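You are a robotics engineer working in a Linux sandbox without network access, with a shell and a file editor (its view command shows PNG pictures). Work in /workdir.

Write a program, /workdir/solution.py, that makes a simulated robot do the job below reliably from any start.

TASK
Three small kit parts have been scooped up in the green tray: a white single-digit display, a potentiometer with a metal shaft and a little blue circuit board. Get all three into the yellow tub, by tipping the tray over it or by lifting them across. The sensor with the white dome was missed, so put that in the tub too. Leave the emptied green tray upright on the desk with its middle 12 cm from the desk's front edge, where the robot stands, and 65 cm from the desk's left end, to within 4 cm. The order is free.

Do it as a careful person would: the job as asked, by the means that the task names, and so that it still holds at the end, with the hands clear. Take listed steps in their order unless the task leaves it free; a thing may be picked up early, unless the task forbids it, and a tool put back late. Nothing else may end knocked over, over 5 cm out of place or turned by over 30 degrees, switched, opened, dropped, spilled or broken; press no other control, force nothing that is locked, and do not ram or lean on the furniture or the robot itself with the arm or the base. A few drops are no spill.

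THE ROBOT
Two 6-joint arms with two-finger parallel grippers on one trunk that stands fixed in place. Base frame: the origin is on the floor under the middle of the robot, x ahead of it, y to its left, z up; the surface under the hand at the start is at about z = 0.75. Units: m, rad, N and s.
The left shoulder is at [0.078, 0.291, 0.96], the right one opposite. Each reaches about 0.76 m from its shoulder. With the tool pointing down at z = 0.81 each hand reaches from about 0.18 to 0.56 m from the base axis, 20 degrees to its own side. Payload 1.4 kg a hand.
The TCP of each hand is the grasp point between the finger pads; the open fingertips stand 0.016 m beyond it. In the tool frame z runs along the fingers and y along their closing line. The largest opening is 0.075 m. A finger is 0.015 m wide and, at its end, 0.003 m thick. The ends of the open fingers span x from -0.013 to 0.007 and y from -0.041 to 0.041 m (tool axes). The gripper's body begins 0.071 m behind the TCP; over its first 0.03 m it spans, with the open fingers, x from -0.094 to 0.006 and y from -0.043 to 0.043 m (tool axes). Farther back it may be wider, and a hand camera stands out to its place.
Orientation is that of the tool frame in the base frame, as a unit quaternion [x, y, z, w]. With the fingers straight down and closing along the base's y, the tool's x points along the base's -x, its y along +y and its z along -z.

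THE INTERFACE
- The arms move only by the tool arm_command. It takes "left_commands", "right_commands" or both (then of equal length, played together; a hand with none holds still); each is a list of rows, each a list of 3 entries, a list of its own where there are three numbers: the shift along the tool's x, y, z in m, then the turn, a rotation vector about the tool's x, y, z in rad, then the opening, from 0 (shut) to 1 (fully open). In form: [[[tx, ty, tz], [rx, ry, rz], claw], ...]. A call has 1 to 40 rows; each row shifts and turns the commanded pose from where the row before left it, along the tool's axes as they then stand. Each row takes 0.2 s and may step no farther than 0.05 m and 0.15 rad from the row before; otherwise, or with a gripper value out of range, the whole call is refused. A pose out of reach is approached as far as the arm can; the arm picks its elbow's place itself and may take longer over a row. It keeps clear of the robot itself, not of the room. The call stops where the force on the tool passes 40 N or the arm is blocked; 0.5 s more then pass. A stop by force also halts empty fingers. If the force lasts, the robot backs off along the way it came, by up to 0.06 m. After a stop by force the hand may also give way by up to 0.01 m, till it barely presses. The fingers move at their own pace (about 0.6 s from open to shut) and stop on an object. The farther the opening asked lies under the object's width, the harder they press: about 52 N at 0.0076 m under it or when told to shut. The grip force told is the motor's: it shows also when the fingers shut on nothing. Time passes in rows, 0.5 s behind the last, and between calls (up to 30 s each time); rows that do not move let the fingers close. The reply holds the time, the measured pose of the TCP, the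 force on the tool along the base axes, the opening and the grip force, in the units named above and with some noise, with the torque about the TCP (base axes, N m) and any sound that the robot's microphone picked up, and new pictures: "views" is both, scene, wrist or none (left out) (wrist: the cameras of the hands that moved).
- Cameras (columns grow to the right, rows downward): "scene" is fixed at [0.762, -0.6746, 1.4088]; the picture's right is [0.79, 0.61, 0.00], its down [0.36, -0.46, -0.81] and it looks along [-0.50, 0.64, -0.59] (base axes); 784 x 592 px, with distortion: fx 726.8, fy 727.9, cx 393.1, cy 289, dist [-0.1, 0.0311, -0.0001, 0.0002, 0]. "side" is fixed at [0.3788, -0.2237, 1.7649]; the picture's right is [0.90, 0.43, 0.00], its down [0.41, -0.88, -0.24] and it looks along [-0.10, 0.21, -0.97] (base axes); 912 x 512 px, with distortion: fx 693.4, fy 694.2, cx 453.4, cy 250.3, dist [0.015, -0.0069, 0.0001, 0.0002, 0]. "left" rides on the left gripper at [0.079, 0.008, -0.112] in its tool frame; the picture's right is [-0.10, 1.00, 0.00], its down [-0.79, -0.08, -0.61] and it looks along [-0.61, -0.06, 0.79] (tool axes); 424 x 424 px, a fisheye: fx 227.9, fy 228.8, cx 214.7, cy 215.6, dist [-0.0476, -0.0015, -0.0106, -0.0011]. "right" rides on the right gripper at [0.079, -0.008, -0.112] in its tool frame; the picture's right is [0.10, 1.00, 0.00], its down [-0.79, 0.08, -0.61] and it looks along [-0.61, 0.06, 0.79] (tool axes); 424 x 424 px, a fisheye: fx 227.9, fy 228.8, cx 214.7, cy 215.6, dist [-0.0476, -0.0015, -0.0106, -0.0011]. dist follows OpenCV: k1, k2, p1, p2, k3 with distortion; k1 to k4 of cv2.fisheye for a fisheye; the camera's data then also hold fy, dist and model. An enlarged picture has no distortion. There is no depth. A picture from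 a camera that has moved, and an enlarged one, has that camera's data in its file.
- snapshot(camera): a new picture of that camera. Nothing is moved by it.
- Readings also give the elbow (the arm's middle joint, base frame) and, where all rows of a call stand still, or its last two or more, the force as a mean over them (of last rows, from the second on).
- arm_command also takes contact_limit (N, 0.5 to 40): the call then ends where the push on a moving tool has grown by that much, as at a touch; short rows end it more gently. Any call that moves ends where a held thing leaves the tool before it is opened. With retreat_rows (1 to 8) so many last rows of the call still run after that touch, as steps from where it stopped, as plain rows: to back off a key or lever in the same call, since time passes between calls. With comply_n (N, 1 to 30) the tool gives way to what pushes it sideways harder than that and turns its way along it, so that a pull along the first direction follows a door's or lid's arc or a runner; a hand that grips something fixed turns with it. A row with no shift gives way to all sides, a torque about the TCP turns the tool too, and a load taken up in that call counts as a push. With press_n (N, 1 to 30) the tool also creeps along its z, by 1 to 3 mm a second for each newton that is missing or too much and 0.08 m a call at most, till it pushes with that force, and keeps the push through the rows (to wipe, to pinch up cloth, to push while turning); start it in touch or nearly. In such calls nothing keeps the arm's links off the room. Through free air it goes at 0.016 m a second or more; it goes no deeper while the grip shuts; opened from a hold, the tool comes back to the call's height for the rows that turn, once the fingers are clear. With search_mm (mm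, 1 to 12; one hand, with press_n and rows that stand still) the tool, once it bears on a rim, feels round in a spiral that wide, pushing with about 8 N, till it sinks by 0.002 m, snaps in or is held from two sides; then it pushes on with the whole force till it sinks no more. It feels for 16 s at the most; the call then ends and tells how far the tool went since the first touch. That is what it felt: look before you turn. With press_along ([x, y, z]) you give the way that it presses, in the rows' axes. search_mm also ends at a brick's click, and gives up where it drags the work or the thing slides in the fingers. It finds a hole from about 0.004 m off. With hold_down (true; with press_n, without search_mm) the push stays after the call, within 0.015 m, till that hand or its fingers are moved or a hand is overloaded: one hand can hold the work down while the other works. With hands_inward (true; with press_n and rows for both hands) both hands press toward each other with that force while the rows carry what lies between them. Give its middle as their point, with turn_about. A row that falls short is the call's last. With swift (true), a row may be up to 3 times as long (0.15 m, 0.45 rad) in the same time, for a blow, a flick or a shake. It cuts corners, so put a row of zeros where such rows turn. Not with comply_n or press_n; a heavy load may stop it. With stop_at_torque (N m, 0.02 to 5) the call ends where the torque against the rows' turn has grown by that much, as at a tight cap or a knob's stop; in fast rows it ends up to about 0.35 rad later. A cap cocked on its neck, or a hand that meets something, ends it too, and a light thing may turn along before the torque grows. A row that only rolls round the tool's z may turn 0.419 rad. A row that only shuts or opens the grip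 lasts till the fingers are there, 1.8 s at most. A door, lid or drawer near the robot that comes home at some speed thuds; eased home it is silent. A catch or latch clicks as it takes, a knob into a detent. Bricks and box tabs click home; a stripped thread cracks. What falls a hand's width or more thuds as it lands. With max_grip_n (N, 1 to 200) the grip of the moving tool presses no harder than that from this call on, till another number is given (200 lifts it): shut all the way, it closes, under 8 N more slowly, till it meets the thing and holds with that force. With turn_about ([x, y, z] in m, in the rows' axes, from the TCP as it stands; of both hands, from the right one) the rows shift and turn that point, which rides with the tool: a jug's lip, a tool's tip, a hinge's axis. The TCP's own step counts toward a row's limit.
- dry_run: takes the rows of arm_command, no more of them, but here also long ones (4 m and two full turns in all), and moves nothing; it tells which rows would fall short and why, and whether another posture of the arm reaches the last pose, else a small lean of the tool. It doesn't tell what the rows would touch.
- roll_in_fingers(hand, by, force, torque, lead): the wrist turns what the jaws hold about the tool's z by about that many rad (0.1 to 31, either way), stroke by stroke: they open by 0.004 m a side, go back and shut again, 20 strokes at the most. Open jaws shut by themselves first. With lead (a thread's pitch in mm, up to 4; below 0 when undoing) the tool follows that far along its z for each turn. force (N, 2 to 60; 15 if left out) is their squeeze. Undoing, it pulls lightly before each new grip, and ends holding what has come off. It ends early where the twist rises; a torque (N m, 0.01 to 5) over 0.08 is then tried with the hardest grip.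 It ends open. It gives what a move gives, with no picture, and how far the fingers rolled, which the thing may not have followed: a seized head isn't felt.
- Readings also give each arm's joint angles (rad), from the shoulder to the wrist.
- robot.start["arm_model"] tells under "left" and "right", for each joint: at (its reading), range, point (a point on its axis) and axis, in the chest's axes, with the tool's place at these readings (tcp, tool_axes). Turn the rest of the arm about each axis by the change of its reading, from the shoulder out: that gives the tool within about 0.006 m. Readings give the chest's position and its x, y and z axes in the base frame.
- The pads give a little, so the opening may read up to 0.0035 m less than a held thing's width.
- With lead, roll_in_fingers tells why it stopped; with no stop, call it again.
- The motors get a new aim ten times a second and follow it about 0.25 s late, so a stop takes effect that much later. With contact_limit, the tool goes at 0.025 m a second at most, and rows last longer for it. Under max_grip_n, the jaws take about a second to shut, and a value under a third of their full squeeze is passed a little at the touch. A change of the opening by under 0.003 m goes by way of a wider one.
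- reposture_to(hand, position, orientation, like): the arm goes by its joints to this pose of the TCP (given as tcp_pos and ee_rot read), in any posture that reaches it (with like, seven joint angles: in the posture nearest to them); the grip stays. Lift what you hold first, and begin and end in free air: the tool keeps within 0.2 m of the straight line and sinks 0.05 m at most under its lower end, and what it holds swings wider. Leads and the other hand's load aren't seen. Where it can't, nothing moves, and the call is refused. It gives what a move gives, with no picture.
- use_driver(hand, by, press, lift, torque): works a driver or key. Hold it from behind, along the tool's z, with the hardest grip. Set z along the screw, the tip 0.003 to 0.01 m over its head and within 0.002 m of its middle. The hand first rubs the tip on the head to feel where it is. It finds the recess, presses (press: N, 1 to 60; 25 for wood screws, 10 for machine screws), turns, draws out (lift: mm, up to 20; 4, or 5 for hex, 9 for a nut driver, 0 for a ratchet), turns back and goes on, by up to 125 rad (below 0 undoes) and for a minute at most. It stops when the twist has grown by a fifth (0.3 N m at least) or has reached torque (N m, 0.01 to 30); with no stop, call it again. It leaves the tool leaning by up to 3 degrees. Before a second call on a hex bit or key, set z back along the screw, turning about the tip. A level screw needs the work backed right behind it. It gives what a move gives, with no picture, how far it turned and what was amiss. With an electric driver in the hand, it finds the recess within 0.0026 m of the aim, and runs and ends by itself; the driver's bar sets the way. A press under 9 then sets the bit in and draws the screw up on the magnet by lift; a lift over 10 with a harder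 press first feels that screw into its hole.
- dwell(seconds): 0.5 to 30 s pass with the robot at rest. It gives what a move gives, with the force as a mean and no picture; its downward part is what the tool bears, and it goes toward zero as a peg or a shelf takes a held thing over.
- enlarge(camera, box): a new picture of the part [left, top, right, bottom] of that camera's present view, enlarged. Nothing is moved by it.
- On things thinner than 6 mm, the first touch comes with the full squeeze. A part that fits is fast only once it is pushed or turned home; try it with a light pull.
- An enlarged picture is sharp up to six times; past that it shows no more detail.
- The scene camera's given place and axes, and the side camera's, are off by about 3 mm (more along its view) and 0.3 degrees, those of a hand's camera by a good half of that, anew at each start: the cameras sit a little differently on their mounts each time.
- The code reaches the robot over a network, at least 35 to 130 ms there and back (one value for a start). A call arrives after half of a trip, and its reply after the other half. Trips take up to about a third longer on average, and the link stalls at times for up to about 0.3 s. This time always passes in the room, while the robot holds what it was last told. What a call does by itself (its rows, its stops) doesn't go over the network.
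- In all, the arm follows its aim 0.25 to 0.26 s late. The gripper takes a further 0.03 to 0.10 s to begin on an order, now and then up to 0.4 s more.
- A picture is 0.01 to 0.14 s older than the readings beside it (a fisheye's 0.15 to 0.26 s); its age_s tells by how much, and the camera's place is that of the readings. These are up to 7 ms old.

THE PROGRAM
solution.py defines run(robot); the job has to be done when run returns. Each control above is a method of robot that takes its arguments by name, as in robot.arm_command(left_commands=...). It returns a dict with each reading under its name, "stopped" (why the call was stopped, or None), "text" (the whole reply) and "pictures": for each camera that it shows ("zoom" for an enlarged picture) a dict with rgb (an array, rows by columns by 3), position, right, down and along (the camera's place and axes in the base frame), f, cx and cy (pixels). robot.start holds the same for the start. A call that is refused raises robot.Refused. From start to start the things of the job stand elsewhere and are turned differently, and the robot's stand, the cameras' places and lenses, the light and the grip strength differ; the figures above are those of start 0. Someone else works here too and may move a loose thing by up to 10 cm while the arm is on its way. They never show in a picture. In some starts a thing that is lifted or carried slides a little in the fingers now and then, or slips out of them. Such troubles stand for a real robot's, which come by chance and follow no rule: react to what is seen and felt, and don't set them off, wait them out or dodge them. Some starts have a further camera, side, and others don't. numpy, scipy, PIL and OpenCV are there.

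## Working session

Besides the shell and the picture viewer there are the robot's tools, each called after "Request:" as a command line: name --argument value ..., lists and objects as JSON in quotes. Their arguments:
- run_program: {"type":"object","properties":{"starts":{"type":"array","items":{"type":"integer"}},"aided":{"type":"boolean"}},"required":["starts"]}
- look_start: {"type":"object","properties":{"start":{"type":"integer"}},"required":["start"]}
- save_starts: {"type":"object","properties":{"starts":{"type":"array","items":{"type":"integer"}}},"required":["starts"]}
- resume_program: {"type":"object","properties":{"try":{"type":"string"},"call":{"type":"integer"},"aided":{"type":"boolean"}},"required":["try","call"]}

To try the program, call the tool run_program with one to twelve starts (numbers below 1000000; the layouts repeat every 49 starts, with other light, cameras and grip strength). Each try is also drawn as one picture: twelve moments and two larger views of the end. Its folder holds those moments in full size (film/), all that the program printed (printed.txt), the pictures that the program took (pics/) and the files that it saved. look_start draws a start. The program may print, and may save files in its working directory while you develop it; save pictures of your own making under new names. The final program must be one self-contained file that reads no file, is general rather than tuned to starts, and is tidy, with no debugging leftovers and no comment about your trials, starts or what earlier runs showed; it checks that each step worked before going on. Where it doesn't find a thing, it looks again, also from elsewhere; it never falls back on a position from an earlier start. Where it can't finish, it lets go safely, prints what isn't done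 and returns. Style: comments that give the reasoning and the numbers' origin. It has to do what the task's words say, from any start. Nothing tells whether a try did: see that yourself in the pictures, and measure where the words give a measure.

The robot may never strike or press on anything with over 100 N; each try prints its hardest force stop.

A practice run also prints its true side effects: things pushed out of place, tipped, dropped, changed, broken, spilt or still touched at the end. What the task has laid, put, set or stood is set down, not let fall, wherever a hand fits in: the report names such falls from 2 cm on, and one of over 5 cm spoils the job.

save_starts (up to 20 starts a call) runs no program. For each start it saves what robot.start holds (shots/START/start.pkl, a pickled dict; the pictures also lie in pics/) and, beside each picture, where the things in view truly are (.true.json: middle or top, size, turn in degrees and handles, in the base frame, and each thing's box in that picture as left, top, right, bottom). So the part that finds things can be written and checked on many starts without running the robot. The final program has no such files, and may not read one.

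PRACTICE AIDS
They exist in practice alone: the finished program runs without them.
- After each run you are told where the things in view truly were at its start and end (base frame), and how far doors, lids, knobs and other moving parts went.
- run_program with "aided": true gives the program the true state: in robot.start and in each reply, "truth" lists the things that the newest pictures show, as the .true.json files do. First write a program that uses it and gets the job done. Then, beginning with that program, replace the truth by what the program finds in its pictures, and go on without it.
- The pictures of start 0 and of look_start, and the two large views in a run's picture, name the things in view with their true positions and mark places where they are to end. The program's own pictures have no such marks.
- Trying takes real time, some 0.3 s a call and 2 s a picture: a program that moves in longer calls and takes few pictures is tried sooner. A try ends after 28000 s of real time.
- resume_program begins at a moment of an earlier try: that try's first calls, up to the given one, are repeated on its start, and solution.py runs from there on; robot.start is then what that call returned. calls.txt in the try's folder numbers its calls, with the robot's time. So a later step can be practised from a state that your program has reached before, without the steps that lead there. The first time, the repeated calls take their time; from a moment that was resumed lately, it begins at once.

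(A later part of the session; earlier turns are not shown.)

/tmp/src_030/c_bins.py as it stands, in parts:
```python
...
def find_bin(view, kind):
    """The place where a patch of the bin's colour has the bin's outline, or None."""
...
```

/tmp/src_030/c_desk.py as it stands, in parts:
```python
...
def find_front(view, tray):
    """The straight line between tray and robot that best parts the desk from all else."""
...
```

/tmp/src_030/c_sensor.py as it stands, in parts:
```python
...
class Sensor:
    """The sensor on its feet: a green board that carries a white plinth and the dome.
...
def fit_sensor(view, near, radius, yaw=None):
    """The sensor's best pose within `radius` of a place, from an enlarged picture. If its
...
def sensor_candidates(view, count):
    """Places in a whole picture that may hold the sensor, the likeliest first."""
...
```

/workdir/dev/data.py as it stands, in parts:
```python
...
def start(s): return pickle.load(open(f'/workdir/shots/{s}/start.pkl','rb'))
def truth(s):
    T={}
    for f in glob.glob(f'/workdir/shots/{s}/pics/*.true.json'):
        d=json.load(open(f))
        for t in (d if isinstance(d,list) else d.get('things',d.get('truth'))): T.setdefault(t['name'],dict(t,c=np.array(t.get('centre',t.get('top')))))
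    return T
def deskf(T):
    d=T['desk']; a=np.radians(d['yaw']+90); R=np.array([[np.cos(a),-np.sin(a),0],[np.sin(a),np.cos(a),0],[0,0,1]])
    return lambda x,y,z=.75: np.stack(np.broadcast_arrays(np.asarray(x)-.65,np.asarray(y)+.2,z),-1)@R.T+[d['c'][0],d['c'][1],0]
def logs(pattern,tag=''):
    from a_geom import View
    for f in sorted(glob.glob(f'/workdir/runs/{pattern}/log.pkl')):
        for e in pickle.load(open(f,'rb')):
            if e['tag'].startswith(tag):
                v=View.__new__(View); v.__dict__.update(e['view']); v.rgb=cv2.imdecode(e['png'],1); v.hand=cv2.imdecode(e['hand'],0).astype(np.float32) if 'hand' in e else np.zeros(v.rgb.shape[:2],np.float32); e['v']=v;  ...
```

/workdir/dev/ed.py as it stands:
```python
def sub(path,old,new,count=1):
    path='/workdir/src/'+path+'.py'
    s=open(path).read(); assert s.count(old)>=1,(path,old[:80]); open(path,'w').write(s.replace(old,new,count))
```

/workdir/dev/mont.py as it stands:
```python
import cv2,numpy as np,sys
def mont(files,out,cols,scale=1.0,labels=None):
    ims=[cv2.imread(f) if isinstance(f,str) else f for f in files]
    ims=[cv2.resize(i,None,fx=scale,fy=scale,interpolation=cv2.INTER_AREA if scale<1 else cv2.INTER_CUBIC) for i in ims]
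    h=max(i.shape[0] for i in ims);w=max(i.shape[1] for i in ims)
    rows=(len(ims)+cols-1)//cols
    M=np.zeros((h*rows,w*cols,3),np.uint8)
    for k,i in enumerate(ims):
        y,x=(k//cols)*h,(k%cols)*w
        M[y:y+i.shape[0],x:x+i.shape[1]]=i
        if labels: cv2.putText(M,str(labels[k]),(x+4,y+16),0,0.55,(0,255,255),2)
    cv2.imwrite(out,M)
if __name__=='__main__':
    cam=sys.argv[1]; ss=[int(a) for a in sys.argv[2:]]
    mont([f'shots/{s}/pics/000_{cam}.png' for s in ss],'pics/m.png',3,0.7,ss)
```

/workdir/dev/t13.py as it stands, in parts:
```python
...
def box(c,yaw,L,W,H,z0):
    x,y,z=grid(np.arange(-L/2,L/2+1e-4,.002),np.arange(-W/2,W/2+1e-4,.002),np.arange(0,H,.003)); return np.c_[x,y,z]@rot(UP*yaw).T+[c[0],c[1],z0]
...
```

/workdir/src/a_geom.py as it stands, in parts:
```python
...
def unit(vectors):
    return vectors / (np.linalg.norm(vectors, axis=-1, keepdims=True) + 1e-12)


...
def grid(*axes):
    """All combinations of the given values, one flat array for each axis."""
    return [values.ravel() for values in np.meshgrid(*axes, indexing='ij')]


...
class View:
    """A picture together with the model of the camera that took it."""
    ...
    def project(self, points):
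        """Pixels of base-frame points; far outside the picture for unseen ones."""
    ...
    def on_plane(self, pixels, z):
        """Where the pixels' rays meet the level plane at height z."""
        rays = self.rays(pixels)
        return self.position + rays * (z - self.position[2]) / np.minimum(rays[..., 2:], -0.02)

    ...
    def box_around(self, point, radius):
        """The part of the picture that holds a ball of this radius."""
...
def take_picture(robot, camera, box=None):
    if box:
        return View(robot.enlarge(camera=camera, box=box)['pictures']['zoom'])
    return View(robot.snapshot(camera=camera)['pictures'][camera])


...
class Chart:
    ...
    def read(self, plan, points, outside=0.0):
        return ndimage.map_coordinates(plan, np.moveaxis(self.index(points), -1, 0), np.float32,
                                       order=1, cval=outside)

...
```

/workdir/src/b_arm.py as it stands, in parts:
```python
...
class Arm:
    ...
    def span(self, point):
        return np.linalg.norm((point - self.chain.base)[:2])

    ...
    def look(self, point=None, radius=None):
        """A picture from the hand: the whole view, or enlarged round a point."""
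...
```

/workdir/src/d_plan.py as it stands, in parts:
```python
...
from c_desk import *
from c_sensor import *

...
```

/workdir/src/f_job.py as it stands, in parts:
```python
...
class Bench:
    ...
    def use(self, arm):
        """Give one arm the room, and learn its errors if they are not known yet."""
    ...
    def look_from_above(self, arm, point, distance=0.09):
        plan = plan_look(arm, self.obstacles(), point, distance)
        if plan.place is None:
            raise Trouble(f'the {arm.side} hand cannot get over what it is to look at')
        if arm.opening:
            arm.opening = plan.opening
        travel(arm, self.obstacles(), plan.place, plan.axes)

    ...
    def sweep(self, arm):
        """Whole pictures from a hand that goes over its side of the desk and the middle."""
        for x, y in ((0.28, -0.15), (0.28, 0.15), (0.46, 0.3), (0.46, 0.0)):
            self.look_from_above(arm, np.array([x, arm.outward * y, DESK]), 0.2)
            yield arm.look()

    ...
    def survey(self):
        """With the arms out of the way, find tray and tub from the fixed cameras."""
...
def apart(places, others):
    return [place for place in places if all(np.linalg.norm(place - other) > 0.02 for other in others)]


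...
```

View /tmp/a.png

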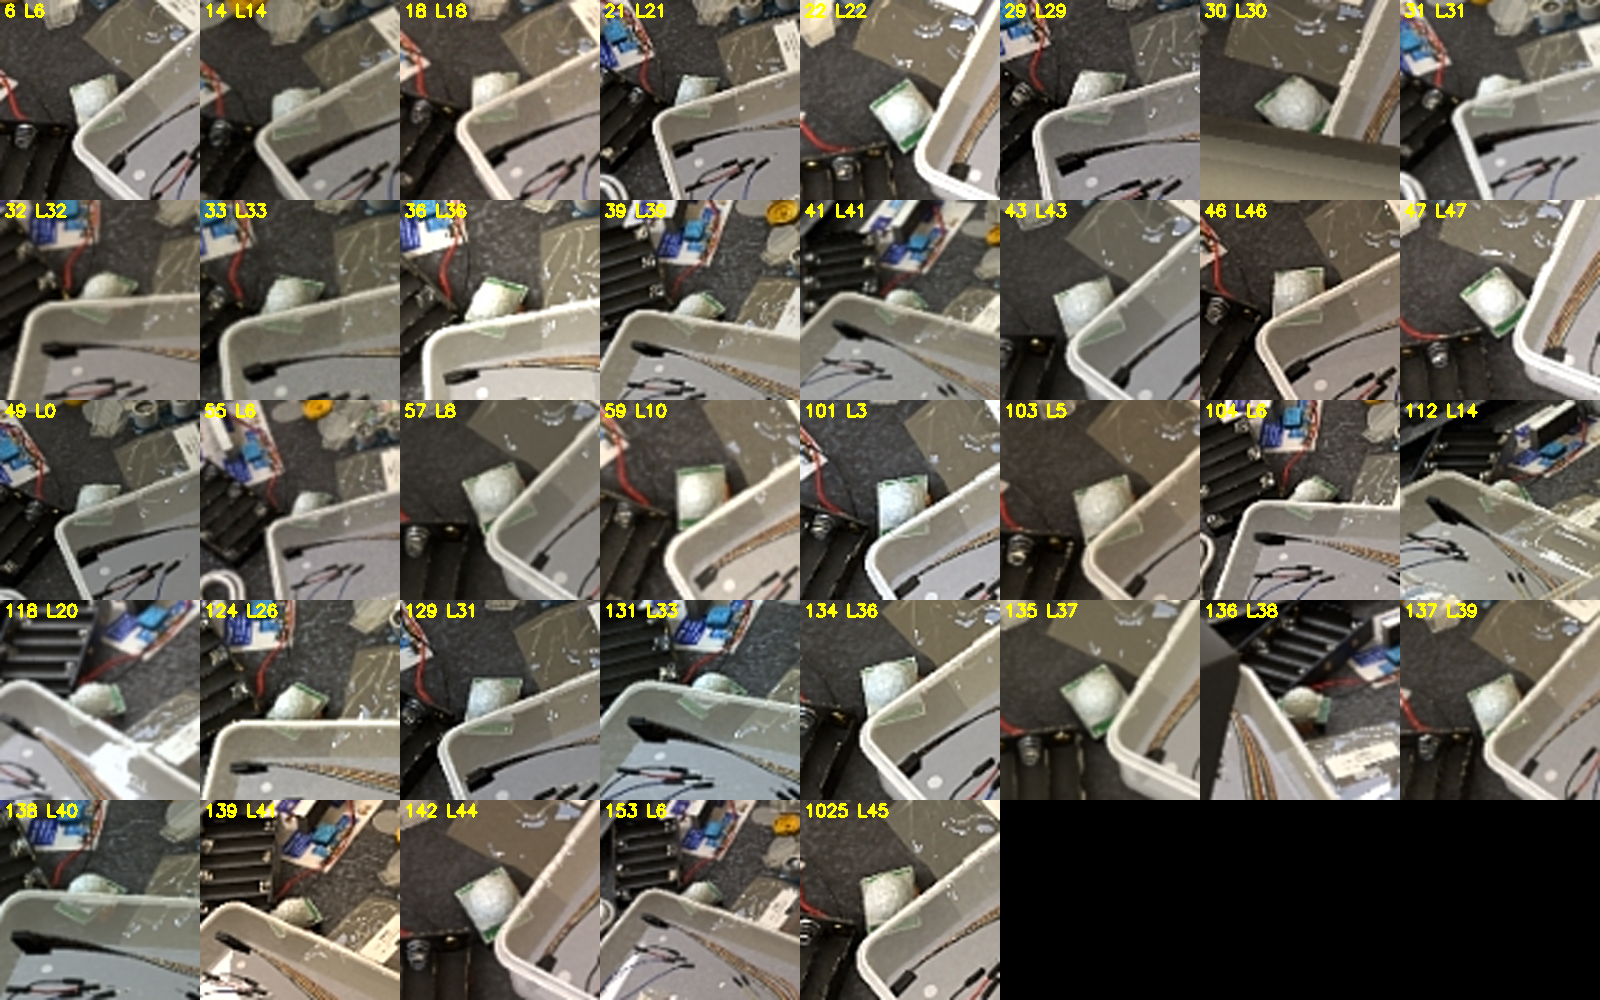

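```bash
cd /workdir/dev; cat > t73.py <<'E'
from t13 import *
import warnings; warnings.simplefilter('ignore')
rows=[];t0=time.time()
for e in logs(sys.argv[1],'sensor'):
    v=e['v']; t=e['T'].get('motion sensor')
    if t is None: continue
    d=np.linalg.norm(v.position-e['near']); off=np.linalg.norm(t['c'][:2]-e['near'][:2])
    if d<.2: continue
    f=fit_sensor(v,e['near'],e['r']); rows.append((d>.6,off<.016,round(f.likeness,2),e['run'][9:]))
for far in(0,1):
    for ok in(0,1): print('fixed' if far else 'hand','true' if ok else 'false',sorted((r[2],r[3]) for r in rows if r[0]==far and r[1]==ok)[::1 if ok else -1][:14],sum(r[0]==far and r[1]==ok for r in rows))
print(time.time()-t0)
E
python t73.py '0[23]*'; python - <<'E'
import sys; sys.path.insert(0,'/workdir/dev')
from t13 import *
P=np.array([deskf(truth(s))(.619,-.107)[:2] for s in range(49)]); print(np.unique(P.round(2),axis=0).T)
v=View(start(6)['pictures']['scene']); t=time.time(); sensor_candidates(v,6); print('cand',time.time()-t); t=time.time(); find_bin(v,TRAY); print('bin',time.time()-t);t=time.time(); find_front(v,Bin(TRAY,[.3,0],0)); print('front',time.time()-t)
E
```

```text
hand false [(np.float64(0.7), '8'), (np.float64(0.5), '3'), (np.float64(0.42), '1025'), (np.float64(0.41), '1025'), (np.float64(0.4), '3'), (np.float64(0.39), '3'), (np.float64(0.39), '1025'), (np.float64(0.38), '3'), (np.float64(0.38), '3'), (np.float64(0.38), '3'), (np.float64(0.37), '1025'), (np.float64(0.33), '3'), (np.float64(0.33), '1025'), (np.float64(0.32), '26')] 65
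hand true [(np.float64(0.38), '26'), (np.float64(0.51), '8'), (np.float64(0.52), '8'), (np.float64(0.66), '6'), (np.float64(0.66), '6'), (np.float64(0.68), '987'), (np.float64(0.72), '28'), (np.float64(0.73), '28'), (np.float64(0.73), '8'), (np.float64(0.73), '8'), (np.float64(0.74), '987'), (np.float64(0.75), '8'), (np.float64(0.76), '3'), (np.float64(0.78), '987')] 65
fixed false [(np.float64(0.51), '3'), (np.float64(0.51), '3'), (np.float64(0.51), '12'), (np.float64(0.47), '26'), (np.float64(0.47), '26'), (np.float64(0.46), '3'), (np.float64(0.44), '14'), (np.float64(0.43), '25'), (np.float64(0.42), '25'), (np.float64(0.42), '14'), (np.float64(0.41), '8'), (np.float64(0.41), '6'), (np.float64(0.41), '6'), (np.float64(0.41), '3')] 91
fixed true [(np.float64(0.46), '14'), (np.float64(0.46), '14'), (np.float64(0.47), '3'), (np.float64(0.49), '3'), (np.float64(0.49), '3'), (np.float64(0.5), '3'), (np.float64(0.58), '23'), (np.float64(0.6), '3'), (np.float64(0.62), '26'), (np.float64(0.62), '8'), (np.float64(0.62), '8'), (np.float64(0.63), '28'), (np.float64(0.63), '28'), (np.float64(0.63), '8')] 25
156.65543484687805
[[ 0.4   0.43  0.43  0.47  0.62  0.62  0.62  0.64  0.64  0.67  0.67  0.67  0.72  0.72  0.72]
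 [-0.48 -0.51 -0.44 -0.48 -0.11 -0.06 -0.01 -0.3  -0.23 -0.11 -0.06 -0.01 -0.11 -0.06 -0.01]]
cand 4.511700868606567
bin 0.5854427814483643
front 0.8774914741516113
```

```bash
cd /workdir/dev; python - <<'E'
from ed import sub
sub('f_job','''    def sweep(self, arm):
        """Whole pictures from a hand that goes over its side of the desk and the middle."""
        for x, y in ((0.28, -0.15), (0.28, 0.15), (0.46, 0.3), (0.46, 0.0)):
            self.look_from_above(arm, np.array([x, arm.outward * y, DESK]), 0.2)
            yield arm.look()

    def vantages(self):
        """Whole pictures from ever more places, each with its camera's name and the means
        to enlarge it."""
        self.survey()
        for name, view in self.fixed.items():
            yield name, view, partial(self.enlarge, name)
        for arm in reversed(self.arms):
            for view in self.sweep(self.use(arm)):
                yield arm.side, view, arm.look
''','''    def sweep(self, arm, near):
        """Whole pictures from a hand, over those six places within its reach that are
        nearest to a point. Each picture shows 0.2 m round its place, so they overlap."""
        x, y, z = grid([0.28, 0.44, 0.6], [-0.12, 0.06, 0.25, 0.45], [DESK])
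        places = np.c_[x, arm.outward * y, z]
        for place in places[np.argsort(np.linalg.norm(places - near, axis=1))[:6]]:
            self.look_from_above(arm, place, 0.2)
            yield arm.look()

    def vantages(self, near):
        """Whole pictures from ever more places, each with its camera's name and the means
        to enlarge it."""
        self.survey()
        for name, view in self.fixed.items():
            yield name, view, partial(self.enlarge, name)
        for arm in sorted(self.arms, key=lambda arm: arm.span(near)):
            for view in self.sweep(self.use(arm), near):
                yield arm.side, view, arm.look
''')
sub('f_job','''            yield from self.sweep(arm)
''','''            yield from self.sweep(arm, self.bins[kind].middle if kind in self.bins else AHEAD)
''')
sub('f_job','''class Bench:
''','''# Where a search starts if nothing speaks for another place.
AHEAD = np.array([0.3, 0.0, DESK])


class Bench:
''')
sub('f_job','''        """Enlarge the likeliest places of each whole picture until one may be the sensor.
        From afar it scores 0.5 to 0.8 and other things up to 0.5, so a hand must make sure."""
        for _, view, enlarge in self.vantages():
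            best = None
            for place in apart(sensor_candidates(view, 6), self.not_sensor):
                zoom = enlarge(place, 0.04)
                sensor = fit_sensor(zoom, place, 0.012)
                if sensor.likeness > (best.likeness if best else 0.42):
                    best, sensor.middle = sensor, zoom.on_plane(zoom.project(sensor.middle), Sensor.STANDING)
                if sensor.likeness > 0.58:
                    break
            if best:
                return best
''','''        """Enlarge the likeliest places of each whole picture until one is the sensor. In
        full view it scores 0.6 to 0.85; other things score up to 0.5."""
        # What the fixed cameras miss is most likely hidden by the box.
        near = self.ground.behind_box(self.fixed[self.cameras[0]].position)
        for _, view, enlarge in self.vantages(AHEAD if near is None else near):
            for place in apart(sensor_candidates(view, 5), self.not_sensor):
                zoom = enlarge(place, 0.04)
                sensor = fit_sensor(zoom, place, 0.012)
                if sensor.likeness > 0.55:
                    sensor.middle = zoom.on_plane(zoom.project(sensor.middle), Sensor.STANDING)
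                    return sensor
''')
sub('f_job','for name, view, _ in self.vantages():','for name, view, _ in self.vantages(self.last_touch):')
sub('c_desk','''    def newcomers(self''','''    def behind_box(self, eye):
        """A place on the desk just beyond the box, as seen from `eye`, or None."""
        cells = WORKSPACE.at(DESK)[(self.box > 0) & ~self.bare]
        if not len(cells):
            return None
        middle = np.median(cells, 0)
        return middle + 0.15 * unit((middle - eye) * [1, 1, 0])

    def newcomers(self''')
E
cat > build.py <<'E'
"""Joins src/*.py into one file: python build.py [out]"""
import re,sys
parts=[open('/workdir/src/%s.py'%n).read() for n in('a_geom','b_arm','c_bins','c_desk','c_sensor','d_plan','f_job')]
head=open('/workdir/src/head.txt').read()
body=[re.sub(r'^from [a-f]_\w+ import \*\n','',p,flags=re.M).strip('\n') for p in parts]
open(sys.argv[1] if len(sys.argv)>1 else '/workdir/solution.py','w').write(head+'\n\n\n'.join(body)+'\n')
E
cat > ../src/head.txt <<'E'
"""Move the kit parts and the motion sensor into the yellow tub, and set the green tray in
its place on the desk.

The tray is carried to its place first, by one wall, and the parts are then lifted across one
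at a time. Everything is found in pictures: roughly from the fixed cameras, then closely
from the hand that is to take it. Since the arms' readings are some degrees off, each close
look at a thing of known shape also corrects a model of that arm's error. Every step ends
with a check; after a trouble the hands are cleared, the desk is looked over again and the
first step that is still needed is tried anew. Units are m, rad and N, in the base frame.
"""

E
python build.py /tmp/full.py; python -c "
import ast;ast.parse(open('/tmp/full.py').read())"; wc -l /tmp/full.py
cat > ../solution.py <<'E'
import sys; sys.path.insert(0,'/workdir/dev')
import watch
def run(robot): watch.run(robot,False,6)
E
```

```text
2029 /tmp/full.py
```

Request:
run_program --starts '[988,1025,112,104]' --aided true

```text
start 988: the program ran to its end; ended at 457 s after 252 calls; force stops 0; side effects: none; picture: runs/035_start988/film.png
truly, at the start (base frame, m): motion sensor middle [0.719, -0.007, 0.764], turned -34.0 degrees; spent cell tub top [0.374, 0.068, 0.752], turned 136.0 degrees; motor driver board middle [0.537, 0.2, 0.76], turned -90.0 degrees; single-digit display middle [0.475, 0.197, 0.759], turned -90.0 degrees; potentiometer middle [0.506, 0.205, 0.762], turned -90.0 degrees; parts tray middle [0.493, 0.21, 0.763], turned 0.0 degrees; desk middle [0.75, -0.1, 0.375], turned -90.0 degrees; spent cell tub middle [0.374, 0.068, 0.775], turned 136.0 degrees; fan rig switch middle [0.599, -0.57, 0.779], slid to 0.0 (shut 0.0, open 0.008); remote right key middle [0.615, -0.27, 0.759], slid to -0.0 (shut 0.0, open 0.0); remote three key middle [0.611, -0.252, 0.759], slid to -0.0 (shut 0.0, open 0.0); remote six key middle [0.609, -0.242, 0.759],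 slid to -0.0 (shut 0.0, open 0.0); remote nine key middle [0.606, -0.232, 0.759], slid to -0.0 (shut 0.0, open 0.0); remote up key middle [0.629, -0.278, 0.759], slid to -0.0 (shut 0.0, open 0.0); remote ok key middle [0.626, -0.268, 0.759], slid to -0.0 (shut 0.0, open 0.0); remote hash key middle [0.604, -0.223, 0.759], slid to -0.0 (shut 0.0, open 0.0)
truly, at the end (base frame, m): motion sensor middle [0.746, 0.008, 0.764], turned -4.0 degrees; spent cell tub top [0.374, 0.068, 0.752], turned 136.0 degrees; motor driver board middle [0.39, 0.082, 0.767], turned 130.0 degrees; single-digit display middle [0.365, 0.08, 0.758], turned -131.0 degrees; potentiometer middle [0.38, 0.064, 0.76], turned -133.0 degrees; parts tray middle [0.382, 0.176, 0.762], turned 1.0 degrees; desk middle [0.75, -0.1, 0.375], turned -90.0 degrees; fan rig switch middle [0.599, -0.57, 0.779], slid to 0.0 (shut 0.0, open 0.008); speed knob middle [0.595, -0.656, 0.782], turned to 0.0 degrees (shut 0.0, open 270.0)
truly, parts that move: fan rig switch slides from 0 (shut) to 8 (open) mm: 0 at the start, 0 to 0 on the way, 0 at the end; remote right key slides from 0 (shut) to 0 (open) mm: -0 at the start, -0 to -0 on the way, -0 at the end; remote three key slides from 0 (shut) to 0 (open) mm: -0 at the start, -0 to -0 on the way, -0 at the end; remote six key slides from 0 (shut) to 0 (open) mm: -0 at the start, -0 to -0 on the way, -0 at the end; remote nine key slides from 0 (shut) to 0 (open) mm: -0 at the start, -0 to -0 on the way, -0 at the end; remote up key slides from 0 (shut) to 0 (open) mm: -0 at the start, -0 to -0 on the way, -0 at the end; remote ok key slides from 0 (shut) to 0 (open) mm: -0 at the start, -0 to -0 on the way, -0 at the end; remote hash key slides from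 0 (shut) to 0 (open) mm: -0 at the start, -0 to -0 on the way, -0 at the end
Trouble in take_sensor: the fingers caught nothing
Trouble in take_sensor: the fingers caught nothing
Trouble in take_sensor: the fingers met something on their way in
Trouble in take_sensor: the fingers met something on their way in
Trouble in take_sensor: a thing lies out of reach
Trouble in take_sensor: a thing lies out of reach
['the sensor was not seen to reach the tub']

start 1025: the program ran to its end; ended at 374 s after 224 calls; force stops 0; side effects: none; picture: runs/035_start1025/film.png
truly, at the start (base frame, m): motion sensor middle [0.719, -0.057, 0.764], turned -34.0 degrees; spent cell tub top [0.371, 0.043, 0.752], turned -95.0 degrees; motor driver board middle [0.537, 0.15, 0.76], turned -90.0 degrees; single-digit display middle [0.475, 0.147, 0.759], turned -90.0 degrees; potentiometer middle [0.506, 0.155, 0.762], turned -90.0 degrees; parts tray middle [0.492, 0.16, 0.763], turned 0.0 degrees; desk middle [0.75, -0.15, 0.375], turned -90.0 degrees; spent cell tub middle [0.371, 0.043, 0.775], turned -95.0 degrees; potentiometer shaft middle [0.518, 0.15, 0.762], turned to 0.0 degrees (shut 0.0, open 300.0); sleeved remote control middle [0.62, -0.294, 0.756], turned -168.0 degrees; left kit box clip middle [0.657, 0.311, 0.766], turned to 80.0 degrees (shut 0.0, open 80.0); fan rig switch middle [0.599, -0.62, 0.779], slid to 0.0 (shut 0.0, open 0.008); fresh alkaline cell middle [0.657, -0.44, 0.761], turned -90.0 degrees; sealed character display pack middle [0.579, -0.165, 0.761], turned 0.0 degrees; fresh alkaline cell middle [0.674, -0.44, 0.761], turned -90.0 degrees
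truly, at the end (base frame, m): motion sensor middle [0.372, 0.032, 0.77], turned -3.0 degrees; spent cell tub top [0.371, 0.043, 0.752], turned -95.0 degrees; motor driver board middle [0.376, 0.041, 0.758], turned -103.0 degrees; single-digit display middle [0.351, 0.044, 0.758], turned -91.0 degrees; potentiometer middle [0.372, 0.07, 0.76], turned -173.0 degrees; parts tray middle [0.377, 0.133, 0.762], turned 1.0 degrees; desk middle [0.75, -0.15, 0.375], turned -90.0 degrees; fan rig switch middle [0.599, -0.62, 0.779], slid to 0.0 (shut 0.0, open 0.008)
truly, parts that move: potentiometer shaft turns from 0 (shut) to 300 (open) degrees: 0 at the start, 0 to 0 on the way, 0 at the end; left kit box clip turns from 0 (shut) to 80 (open) degrees: 80 at the start, 80 to 80 on the way, 80 at the end; fan rig switch slides from 0 (shut) to 8 (open) mm: 0 at the start, 0 to 0 on the way, 0 at the end; kit box lid turns from 0 (shut) to 186 (open) degrees: 186 at the start, 186 to 186 on the way, 186 at the end; contact spring slides from 0 (shut) to 8 (open) mm: -0 at the start, -0 to -0 on the way, -0 at the end
Trouble in take_sensor: the fingers met something on their way in
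Done

start 112: the program ran to its end; ended at 357 s after 195 calls; force stops 0; side effects: none; picture: runs/035_start112/film.png
truly, at the start (base frame, m): motion sensor middle [0.468, -0.478, 0.764], turned -79.0 degrees; spent cell tub top [0.202, -0.167, 0.752], turned 132.0 degrees; motor driver board middle [0.485, -0.203, 0.76], turned -135.0 degrees; single-digit display middle [0.44, -0.161, 0.759], turned -135.0 degrees; potentiometer middle [0.467, -0.178, 0.762], turned -135.0 degrees; parts tray middle [0.461, -0.164, 0.763], turned -45.0 degrees; desk middle [0.424, -0.566, 0.375], turned -135.0 degrees; spent cell tub middle [0.202, -0.167, 0.775], turned 132.0 degrees; sealed character display pack middle [0.293, -0.455, 0.761], turned -45.0 degrees; sealed controller board pack middle [0.407, -0.421, 0.76], turned -45.0 degrees; sealed diode pack middle [0.356, -0.496, 0.758], turned -45.0 degrees; ultrasonic sensor middle [0.38, -0.463, 0.759], turned -150.0 degrees; jumper wire middle [0.463, -0.363, 0.755], turned -45.0 degrees; jumper wire middle [0.468, -0.364, 0.755], turned -45.0 degrees; rainbow ribbon cable middle [0.495, -0.378, 0.766], turned -45.0 degrees; remote zero key middle [0.244, -0.556, 0.759], slid to -0.0 (shut 0.0, open 0.0)
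truly, at the end (base frame, m): motion sensor middle [0.181, -0.154, 0.769], turned 175.0 degrees; spent cell tub top [0.202, -0.167, 0.752], turned 132.0 degrees; motor driver board middle [0.201, -0.172, 0.758], turned 92.0 degrees; single-digit display middle [0.203, -0.148, 0.758], turned -74.0 degrees; potentiometer middle [0.195, -0.174, 0.766], turned 10.0 degrees; parts tray middle [0.366, -0.099, 0.762], turned -45.0 degrees; desk middle [0.424, -0.566, 0.375], turned -135.0 degrees; sealed character display pack middle [0.293, -0.455, 0.761], turned -45.0 degrees; sleeved remote control middle [0.23, -0.575, 0.756], turned 147.0 degrees; zip bag with a servo middle [0.322, -0.559, 0.76], turned -45.0 degrees; sealed diode pack middle [0.356, -0.496, 0.758], turned -45.0 degrees; zip bag with a motor middle [0.281, -0.616, 0.76], turned -45.0 degrees; propeller middle [0.375, -0.527, 0.757], turned -45.0 degrees; ultrasonic sensor middle [0.38, -0.463, 0.759], turned -150.0 degrees; sealed controller board pack middle [0.407, -0.421, 0.76], turned -45.0 degrees; breadboard middle [0.353, -0.645, 0.766], turned -52.0 degrees
truly, parts that move: remote zero key slides from 0 (shut) to 0 (open) mm: -0 at the start, -0 to -0 on the way, -0 at the end; remote star key slides from 0 (shut) to 0 (open) mm: -0 at the start, -0 to -0 on the way, -0 at the end; remote seven key slides from 0 (shut) to 0 (open) mm: -0 at the start, -0 to -0 on the way, -0 at the end; remote four key slides from 0 (shut) to 0 (open) mm: -0 at the start, -0 to -0 on the way, -0 at the end; potentiometer shaft turns from 0 (shut) to 300 (open) degrees: 0 at the start, 0 to 0 on the way, 0 at the end; remote one key slides from 0 (shut) to 0 (open) mm: -0 at the start, -0 to -0 on the way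, -0 at the end; remote ok key slides from 0 (shut) to 0 (open) mm: -0 at the start, -0 to -0 on the way, -0 at the end; remote left key slides from 0 (shut) to 0 (open) mm: -0 at the start, -0 to -0 on the way, -0 at the end
Done

start 104: the program ran to its end; ended at 329 s after 177 calls; force stops 0; side effects: none; picture: runs/035_start104/film.png
truly, at the start (base frame, m): motion sensor middle [0.433, -0.514, 0.764], turned -79.0 degrees; spent cell tub top [0.207, -0.235, 0.752], turned -18.0 degrees; motor driver board middle [0.45, -0.238, 0.76], turned -135.0 degrees; single-digit display middle [0.404, -0.197, 0.759], turned -135.0 degrees; potentiometer middle [0.432, -0.213, 0.762], turned -135.0 degrees; parts tray middle [0.426, -0.2, 0.763], turned -45.0 degrees; desk middle [0.389, -0.601, 0.375], turned -135.0 degrees; spent cell tub middle [0.207, -0.235, 0.775], turned -18.0 degrees; sealed character display pack middle [0.258, -0.49, 0.761], turned -45.0 degrees; sealed controller board pack middle [0.372, -0.456, 0.76], turned -45.0 degrees; jumper wire middle [0.427, -0.398, 0.755], turned -45.0 degrees; jumper wire middle [0.433, -0.399, 0.755], turned -45.0 degrees; ultrasonic sensor middle [0.345, -0.498, 0.759], turned -150.0 degrees; sealed diode pack middle [0.321, -0.532, 0.758], turned -45.0 degrees; rainbow ribbon cable middle [0.459, -0.413, 0.766], turned -45.0 degrees; clear kit box middle [0.476, -0.404, 0.77], turned -52.0 degrees
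truly, at the end (base frame, m): motion sensor middle [0.205, -0.242, 0.772], turned -85.0 degrees; spent cell tub top [0.208, -0.236, 0.752], turned -19.0 degrees; motor driver board middle [0.203, -0.233, 0.758], turned 85.0 degrees; single-digit display middle [0.211, -0.263, 0.758], turned -151.0 degrees; potentiometer middle [0.234, -0.235, 0.762], turned -96.0 degrees; parts tray middle [0.33, -0.142, 0.762], turned -46.0 degrees; desk middle [0.389, -0.601, 0.375], turned -135.0 degrees; sealed character display pack middle [0.258, -0.49, 0.761], turned -45.0 degrees; sealed diode pack middle [0.321, -0.532, 0.758], turned -45.0 degrees; remote hash key middle [0.199, -0.585, 0.759], slid to -0.0 (shut 0.0, open 0.0); remote zero key middle [0.208, -0.591, 0.759], slid to -0.0 (shut 0.0, open 0.0); remote star key middle [0.218, -0.597, 0.759], slid to -0.0 (shut 0.0, open 0.0); remote nine key middle [0.194, -0.593, 0.759], slid to -0.0 (shut 0.0, open 0.0); remote eight key middle [0.203, -0.599, 0.759], slid to -0.0 (shut 0.0, open 0.0); zip bag with a servo middle [0.286, -0.595, 0.76], turned -45.0 degrees; ultrasonic sensor middle [0.345, -0.498, 0.759], turned -150.0 degrees
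truly, parts that move: remote hash key slides from 0 (shut) to 0 (open) mm: -0 at the start, -0 to -0 on the way, -0 at the end; remote zero key slides from 0 (shut) to 0 (open) mm: -0 at the start, -0 to -0 on the way, -0 at the end; remote nine key slides from 0 (shut) to 0 (open) mm: -0 at the start, -0 to -0 on the way, -0 at the end; remote star key slides from 0 (shut) to 0 (open) mm: -0 at the start, -0 to -0 on the way, -0 at the end; remote eight key slides from 0 (shut) to 0 (open) mm: -0 at the start, -0 to -0 on the way, -0 at the end; remote seven key slides from 0 (shut) to 0 (open) mm: -0 at the start, -0 to -0 on the way, -0 at the end; potentiometer shaft turns from 0 (shut) to 300 (open) degrees: 0 at the start, 0 to 0 on the way, 0 at the end; kit box lid turns from 0 (shut) to 186 (open) degrees: 186 at the start, 186 to 186 on the way, 186 at the end
Done
```

```bash
cd /workdir/runs; for s in 988 1025; do echo "--- $s"; awk '/== take_sensor/{p=1} p' 035_start$s/notes.txt | grep -v 'fit_sensor.* 0\.[0-3]' | cut -c1-170 | head -42; done; grep -h 'goal err' 035*/notes.txt
```

```text
--- 988
219.6 #135 == take_sensor
224.6 #139 survey [-1.2 -2.6] -0.5 [-0.8 -2.6] 0.1
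224.6 #140   fit_sensor [ 0.716  -0.008   0.7623] 0.8
237.2 #141   fingers 0.075 0.075
238.3 #143   eye right True [-0.3 -0.5  2.7]
246.3 #146 inspect right green tray [-1.  -2.7] -0.6 [ 0.4  0.2  0.1  0.1  2.2 -3. ] [-2.  1. -2.]
252.0 #151 inspect right yellow tub [-0.  -3.8] 0.0 [ 0.4  0.2  0.1 -0.2  2.1 -3.1] [-3.  1. -2.]
258.5 #156   fit_sensor [ 0.716  -0.0066  0.7623] 0.85
258.5 #156 sight 0.85 [ 0.717  -0.0107  0.7626] 144.0
263.9 #159   fit_sensor [ 0.717  -0.0107  0.7626] 0.54
263.9 #159 sight 0.54 [ 0.7165 -0.0106  0.762 ] 144.0
272.6 #165 approach right 1.0  21.2 y  15 t 57 r -25 o 37.3 err [ 0.5 -0.7 -0.6] bend 0.36
276.0 #166    MOVED motion sensor [ 0.72  -0.007  0.764] -> [0.734 0.    0.764] -5.0 0
276.0 #166   fingers 0.0 0.0
276.0 #166 TROUBLE take_sensor the fingers caught nothing
276.0 #166 == recover
277.8 #167   fingers 0.02 0.0201
286.0 #172 survey [-1.2 -2.6] -0.5 [-0.7 -2.7] 0.1
286.0 #172 == take_sensor
298.2 #175   fit_sensor [ 0.7165 -0.0106  0.762 ] 0.77
298.2 #175 sight 0.77 [ 0.7246 -0.0036  0.7643] -4.0
304.3 #178   fit_sensor [ 0.7246 -0.0036  0.7643] 0.49
304.3 #178 sight 0.49 [ 0.7286 -0.0067  0.7633] -4.0
312.6 #184 approach right 1.1  46.3 y  13 t 62 r -33 o 39.6 err [-0.7 -0.3 -0.8] bend 0.34
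316.4 #185    MOVED motion sensor [0.734 0.    0.764] -> [0.746 0.008 0.764] -4.0 0
316.4 #185   fingers 0.0 0.0
316.4 #185 TROUBLE take_sensor the fingers caught nothing
316.4 #185 == recover
318.1 #186   fingers 0.02 0.0201
326.6 #191 survey [-1.2 -2.6] -0.5 [-0.7 -2.6] 0.1
326.6 #191 == take_sensor
340.1 #194   fit_sensor [ 0.7286 -0.0067  0.7633] 0.76
340.1 #194 sight 0.76 [0.7344 0.003  0.7631] -2.0
346.7 #197 sight 0.5 [ 0.7401 -0.0003  0.762 ] -2.0
356.0 #204 approach right 5.4  87.6 y  20 t 66 r -42 o 37.0 err [1.6 0.4 5.2] bend 0.38
356.0 #204 TROUBLE take_sensor the fingers met something on their way in
356.0 #204 == recover
357.6 #205   fingers 0.0455 0.0453
365.9 #210 survey [-1.4 -2.4] -0.5 [-0.7 -2.6] 0.1
365.9 #210 == take_sensor
379.0 #213   fit_sensor [ 0.7401 -0.0003  0.762 ] 0.77
379.0 #213 sight 0.77 [0.7354 0.0032 0.7625] -2.0
--- 1025
224.1 #141 == take_sensor
229.4 #145 survey [ 1.6 -5.7] 0.1 [ 2.6 -5.3] 0.0
229.4 #146   fit_sensor [ 0.731  -0.461   0.7623] 0.4
229.4 #147   fit_sensor [ 0.689  -0.464   0.7623] 0.4
229.4 #148   fit_sensor [ 0.662  -0.464   0.7623] 0.4
243.4 #151   fingers 0.075 0.0749
244.5 #153   eye right True [-3.   0.9  0.9]
252.0 #156   rim share 0.56
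252.0 #156 inspect right green tray [ 0.8 -5.1] 0.0 [-0.8  0.5  0.4  2.7  0.8 -1.1] [ 6. -3. -1.]
257.9 #161 inspect right yellow tub [ 2.5 -6.2] -0.1 [-0.8  0.5  0.4  2.6  0.8 -1.2] [ 6. -3. -1.]
270.6 #168   fit_sensor [ 0.722  -0.074   0.7623] 0.79
279.9 #171   fit_sensor [ 0.7209 -0.0703  0.7623] 0.79
279.9 #171 sight 0.79 [ 0.719  -0.0716  0.7637] 143.0
285.5 #174   fit_sensor [ 0.719  -0.0716  0.7637] 0.57
285.5 #174 sight 0.57 [ 0.7185 -0.0718  0.762 ] 143.0
295.4 #181 approach right 6.6  10.0 y  27 t 53 r -13 o 37.7 err [0.9 1.8 6.2] bend 0.35
295.4 #181 TROUBLE take_sensor the fingers met something on their way in
295.4 #181 == recover
297.2 #182   fingers 0.0459 0.0461
305.1 #187 survey [ 1.6 -5.7] 0.1 [ 2.6 -5.3] 0.0
305.1 #187 == take_sensor
317.5 #190   fit_sensor [ 0.7185 -0.0718  0.762 ] 0.79
317.5 #190 sight 0.79 [ 0.7188 -0.0677  0.762 ] 145.0
323.3 #193   fit_sensor [ 0.7188 -0.0677  0.762 ] 0.56
323.3 #193 sight 0.56 [ 0.7215 -0.0695  0.7612] 145.0
334.0 #201 approach right 2.7  15.6 y  31 t 55 r -22 o 40.7 err [-0.8  0.5 -2.5] bend 0.33
336.6 #202   fingers 0.0 0.0252
338.6 #203    MOVED motion sensor [ 0.718 -0.057  0.765] -> [ 0.718 -0.061  0.791] -29.0 6
340.4 #204    MOVED motion sensor [ 0.718 -0.061  0.791] -> [ 0.715 -0.063  0.84 ] -29.0 6
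340.4 #204 == deliver
345.7 #205    MOVED motion sensor [ 0.715 -0.063  0.84 ] -> [0.373 0.027 0.853] -12.0 39
346.8 #207   level share 0.62
346.8 #207 glance yellow tub (array([-3.5,  1.8]), np.float64(0.3)) [ 2.6 -5.3] 0.0
348.6 #208    MOVED motion sensor [0.373 0.027 0.853] -> [0.373 0.038 0.831] -12.0 38
349.6 #209    MOVED motion sensor [0.373 0.038 0.831] -> [0.37  0.034 0.828] -12.0 39
357.4 #215 approach right 2.2   1.5 y  37 t 15 r  -0 o 34.0 err [1.6 0.9 1.2] bend 1.25
359.4 #216    MOVED motion sensor [0.372 0.037 0.782] -> [0.372 0.032 0.77 ] -3.0 28
359.4 #216   fingers 0.034 0.0343
365.7 #220 inspect right yellow tub [ 0.4 -4.5] 0.4 [-0.5  0.3  0.6  2.8  0.7 -1.2] [ 9. -3. -2.]
365.7 #220 count 3 True 1464
372.1 #224 survey [ 1.6 -5.7] 0.1 [ 2.6 -5.3] 0.0
372.1 #224 END ('parts ', array([0.377, 0.133, 0.762])) ('spent ', array([0.371, 0.043, 0.752])) ('motion', array([0.372, 0.032, 0.77 ])) ('single', array([0.351, 0.044, 
 42.7 #32 goal err [  1.  -14.2   0. ]
 50.1 #34 goal err [ -6.7 -14.1   0. ]
 56.5 #39 goal err [-16.1 -20.3   0. ]
 42.1 #32 goal err [ -5.1 -12.1   0. ]
```

```bash
cd /workdir/dev; python - <<'E'
from data import *
ims=[];lab=[]
for e in logs('035_start988','sensor'):
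    if e['v'].position[2]<1.2: ims.append(cv2.resize(e['v'].rgb[::-1,::-1,::-1],(400,400))); lab.append('#%d'%e['n'])
mont(ims[:8],'/tmp/a.png',4,1.0,lab[:8])
E
```

```text
(no output)
```

View /tmp/a.png

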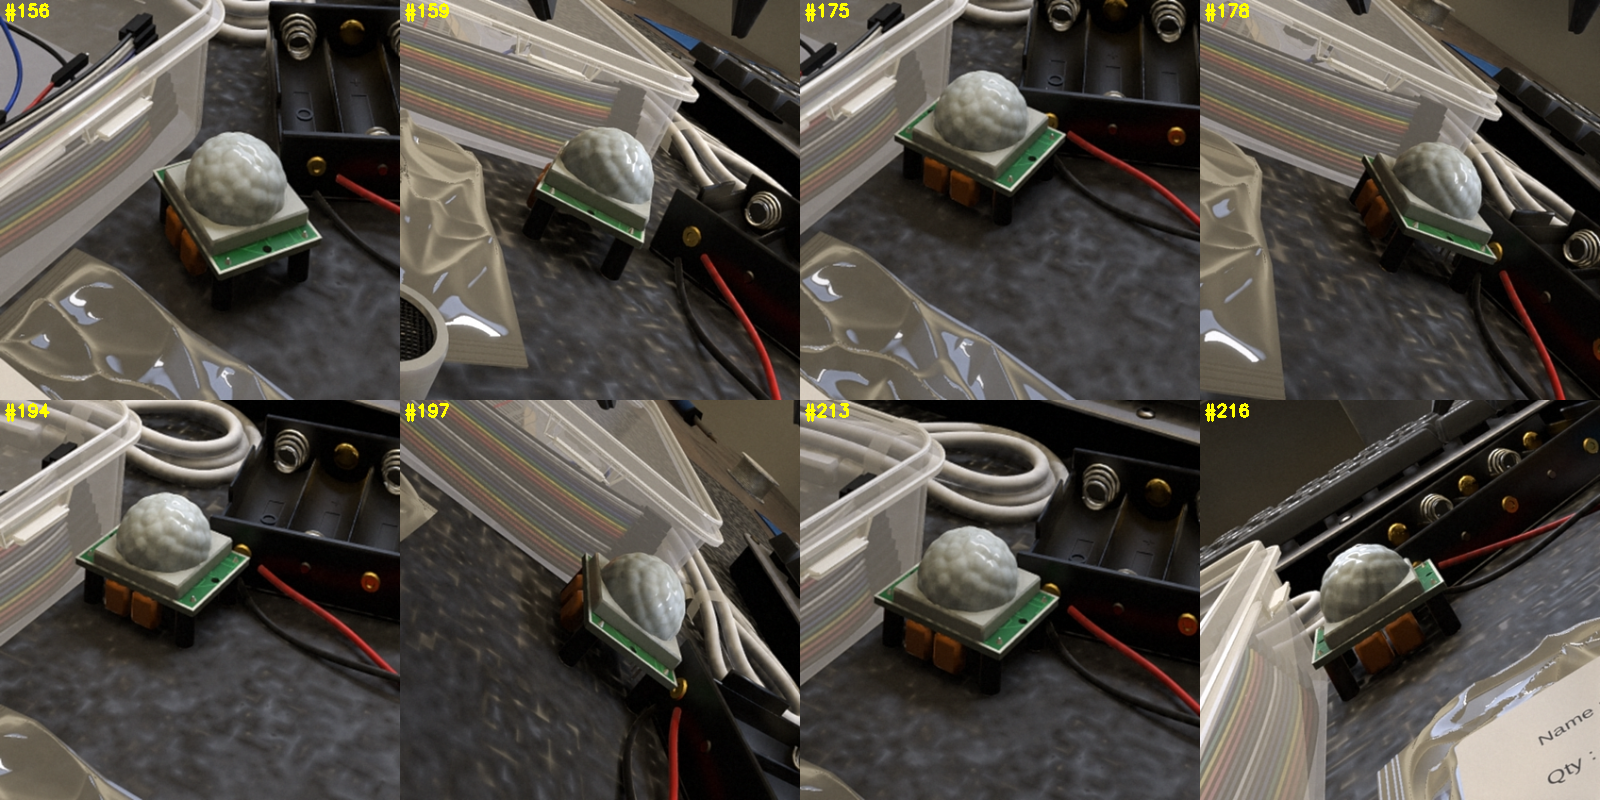

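```bash
cd /workdir; sed -n '163,168p' runs/035_start988/calls.txt | cut -c1-150; cat > solution.py <<'E'
import sys; sys.path.insert(0,'/workdir/dev'); sys.path.insert(0,'/workdir/src')
from a_geom import *
def run(robot):
    p=np.array([.717,-.009,.765]); V={c:take_picture(robot,c) for c in('scene','side','right')}
    def shots(tag):
        for c in V:
            v=take_picture(robot,c,V[c].box_around(p,.04)); im=v.rgb[...,::-1]
            cv2.imwrite(f'{tag}_{c}.png',im[::-1,::-1] if c=='right' else im)
    shots('a')
    for k,w in enumerate((.030,.026,.022)):
        r=robot.arm_command(right_commands=[[[0,0,0],[0,0,0],w/.075]]*5,max_grip_n=20); print(r['right_width'],r['right_tcp_pos']); shots('bcd'[k])
E
```

```text
163 270.0 s arm_command
164 271.6 s arm_command
165 272.6 s arm_command
166 276.0 s arm_command
167 277.8 s arm_command
168 280.0 s arm_command
```

Request:
resume_program --try "035_start988" --call 165 --aided true

```text
start 988: the program ran to its end; ended at 280 s after 18 calls; force stops 0; side effects: motion sensor is still touched; picture: runs/036_start988/film.png
truly, at the start (base frame, m): motion sensor middle [0.719, -0.007, 0.764], turned -34.0 degrees; spent cell tub top [0.374, 0.068, 0.752], turned 136.0 degrees; motor driver board middle [0.537, 0.2, 0.76], turned -90.0 degrees; single-digit display middle [0.475, 0.197, 0.759], turned -90.0 degrees; potentiometer middle [0.506, 0.205, 0.762], turned -90.0 degrees; parts tray middle [0.493, 0.21, 0.763], turned 0.0 degrees; desk middle [0.75, -0.1, 0.375], turned -90.0 degrees; spent cell tub middle [0.374, 0.068, 0.775], turned 136.0 degrees; fan rig switch middle [0.599, -0.57, 0.779], slid to 0.0 (shut 0.0, open 0.008); remote right key middle [0.615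, -0.27, 0.759], slid to -0.0 (shut 0.0, open 0.0); remote three key middle [0.611, -0.252, 0.759], slid to -0.0 (shut 0.0, open 0.0); remote six key middle [0.609, -0.242, 0.759], slid to -0.0 (shut 0.0, open 0.0); remote nine key middle [0.606, -0.232, 0.759], slid to -0.0 (shut 0.0, open 0.0); remote up key middle [0.629, -0.278, 0.759], slid to -0.0 (shut 0.0, open 0.0); remote ok key middle [0.626, -0.268, 0.759], slid to -0.0 (shut 0.0, open 0.0); remote hash key middle [0.604, -0.223, 0.759], slid to -0.0 (shut 0.0, open 0.0)
truly, at the end (base frame, m): motion sensor middle [0.728, -0.005, 0.764], turned -18.0 degrees; spent cell tub top [0.374, 0.068, 0.752], turned 136.0 degrees; motor driver board middle [0.39, 0.082, 0.767], turned 130.0 degrees; single-digit display middle [0.365, 0.08, 0.758], turned -131.0 degrees; potentiometer middle [0.38, 0.064, 0.76], turned -133.0 degrees; parts tray middle [0.382, 0.176, 0.762], turned 1.0 degrees; desk middle [0.75, -0.1, 0.375], turned -90.0 degrees; contact spring middle [0.758, -0.026, 0.761], slid to -0.0 (shut 0.0, open 0.008); black battery lead middle [0.737, -0.08, 0.755]; contact spring middle [0.772, -0.053, 0.761], slid to -0.0 (shut 0.0, open 0.008); red battery lead middle [0.74, -0.082, 0.755]; jumper wire middle [0.726, 0.054, 0.756], turned 0.0 degrees; contact spring middle [0.786, 0.005, 0.761], slid to -0.0 (shut 0.0, open 0.008); battery holder middle [0.786, -0.037, 0.76], turned 28.0 degrees; ultrasonic sensor middle [0.646, -0.059, 0.759], turned -105.0 degrees; sealed controller board pack middle [0.636, -0.01, 0.76], turned 0.0 degrees
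truly, parts that move: fan rig switch slides from 0 (shut) to 8 (open) mm: 0 at the start, 0 to 0 on the way, 0 at the end; remote right key slides from 0 (shut) to 0 (open) mm: -0 at the start, -0 to -0 on the way, -0 at the end; remote three key slides from 0 (shut) to 0 (open) mm: -0 at the start, -0 to -0 on the way, -0 at the end; remote six key slides from 0 (shut) to 0 (open) mm: -0 at the start, -0 to -0 on the way, -0 at the end; remote nine key slides from 0 (shut) to 0 (open) mm: -0 at the start, -0 to -0 on the way, -0 at the end; remote up key slides from 0 (shut) to 0 (open) mm: -0 at the start, -0 to -0 on the way, -0 at the end; remote ok key slides from 0 (shut) to 0 (open) mm: -0 at the start, -0 to -0 on the way, -0 at the end; remote hash key slides from 0 (shut) to 0 (open) mm: -0 at the start, -0 to -0 on the way, -0 at the end
0.0301 [0.7088, -0.0173, 0.7773]
0.0298 [0.7096, -0.0167, 0.7782]
0.0211 [0.711, -0.0162, 0.7781]
```

```bash
cd /workdir/dev; ls ../runs/036_start988; python - <<'E'
from data import *
ims=[];lab=[]
for c in('scene','side','right'):
    for t in 'acd':
        im=cv2.imread(f'/workdir/runs/036_start988/{t}_{c}.png'); k=520/max(im.shape[:2]); ims.append(cv2.resize(im,None,fx=k,fy=k)); lab.append(t+' '+c)
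mont(ims,'/tmp/a.png',3,1.0,lab)
E
```

```text
a_right.png
a_scene.png
a_side.png
b_right.png
b_scene.png
b_side.png
c_right.png
c_scene.png
c_side.png
calls.txt
d_right.png
d_scene.png
d_side.png
film
film.png
pics
printed.txt
solution.py
```

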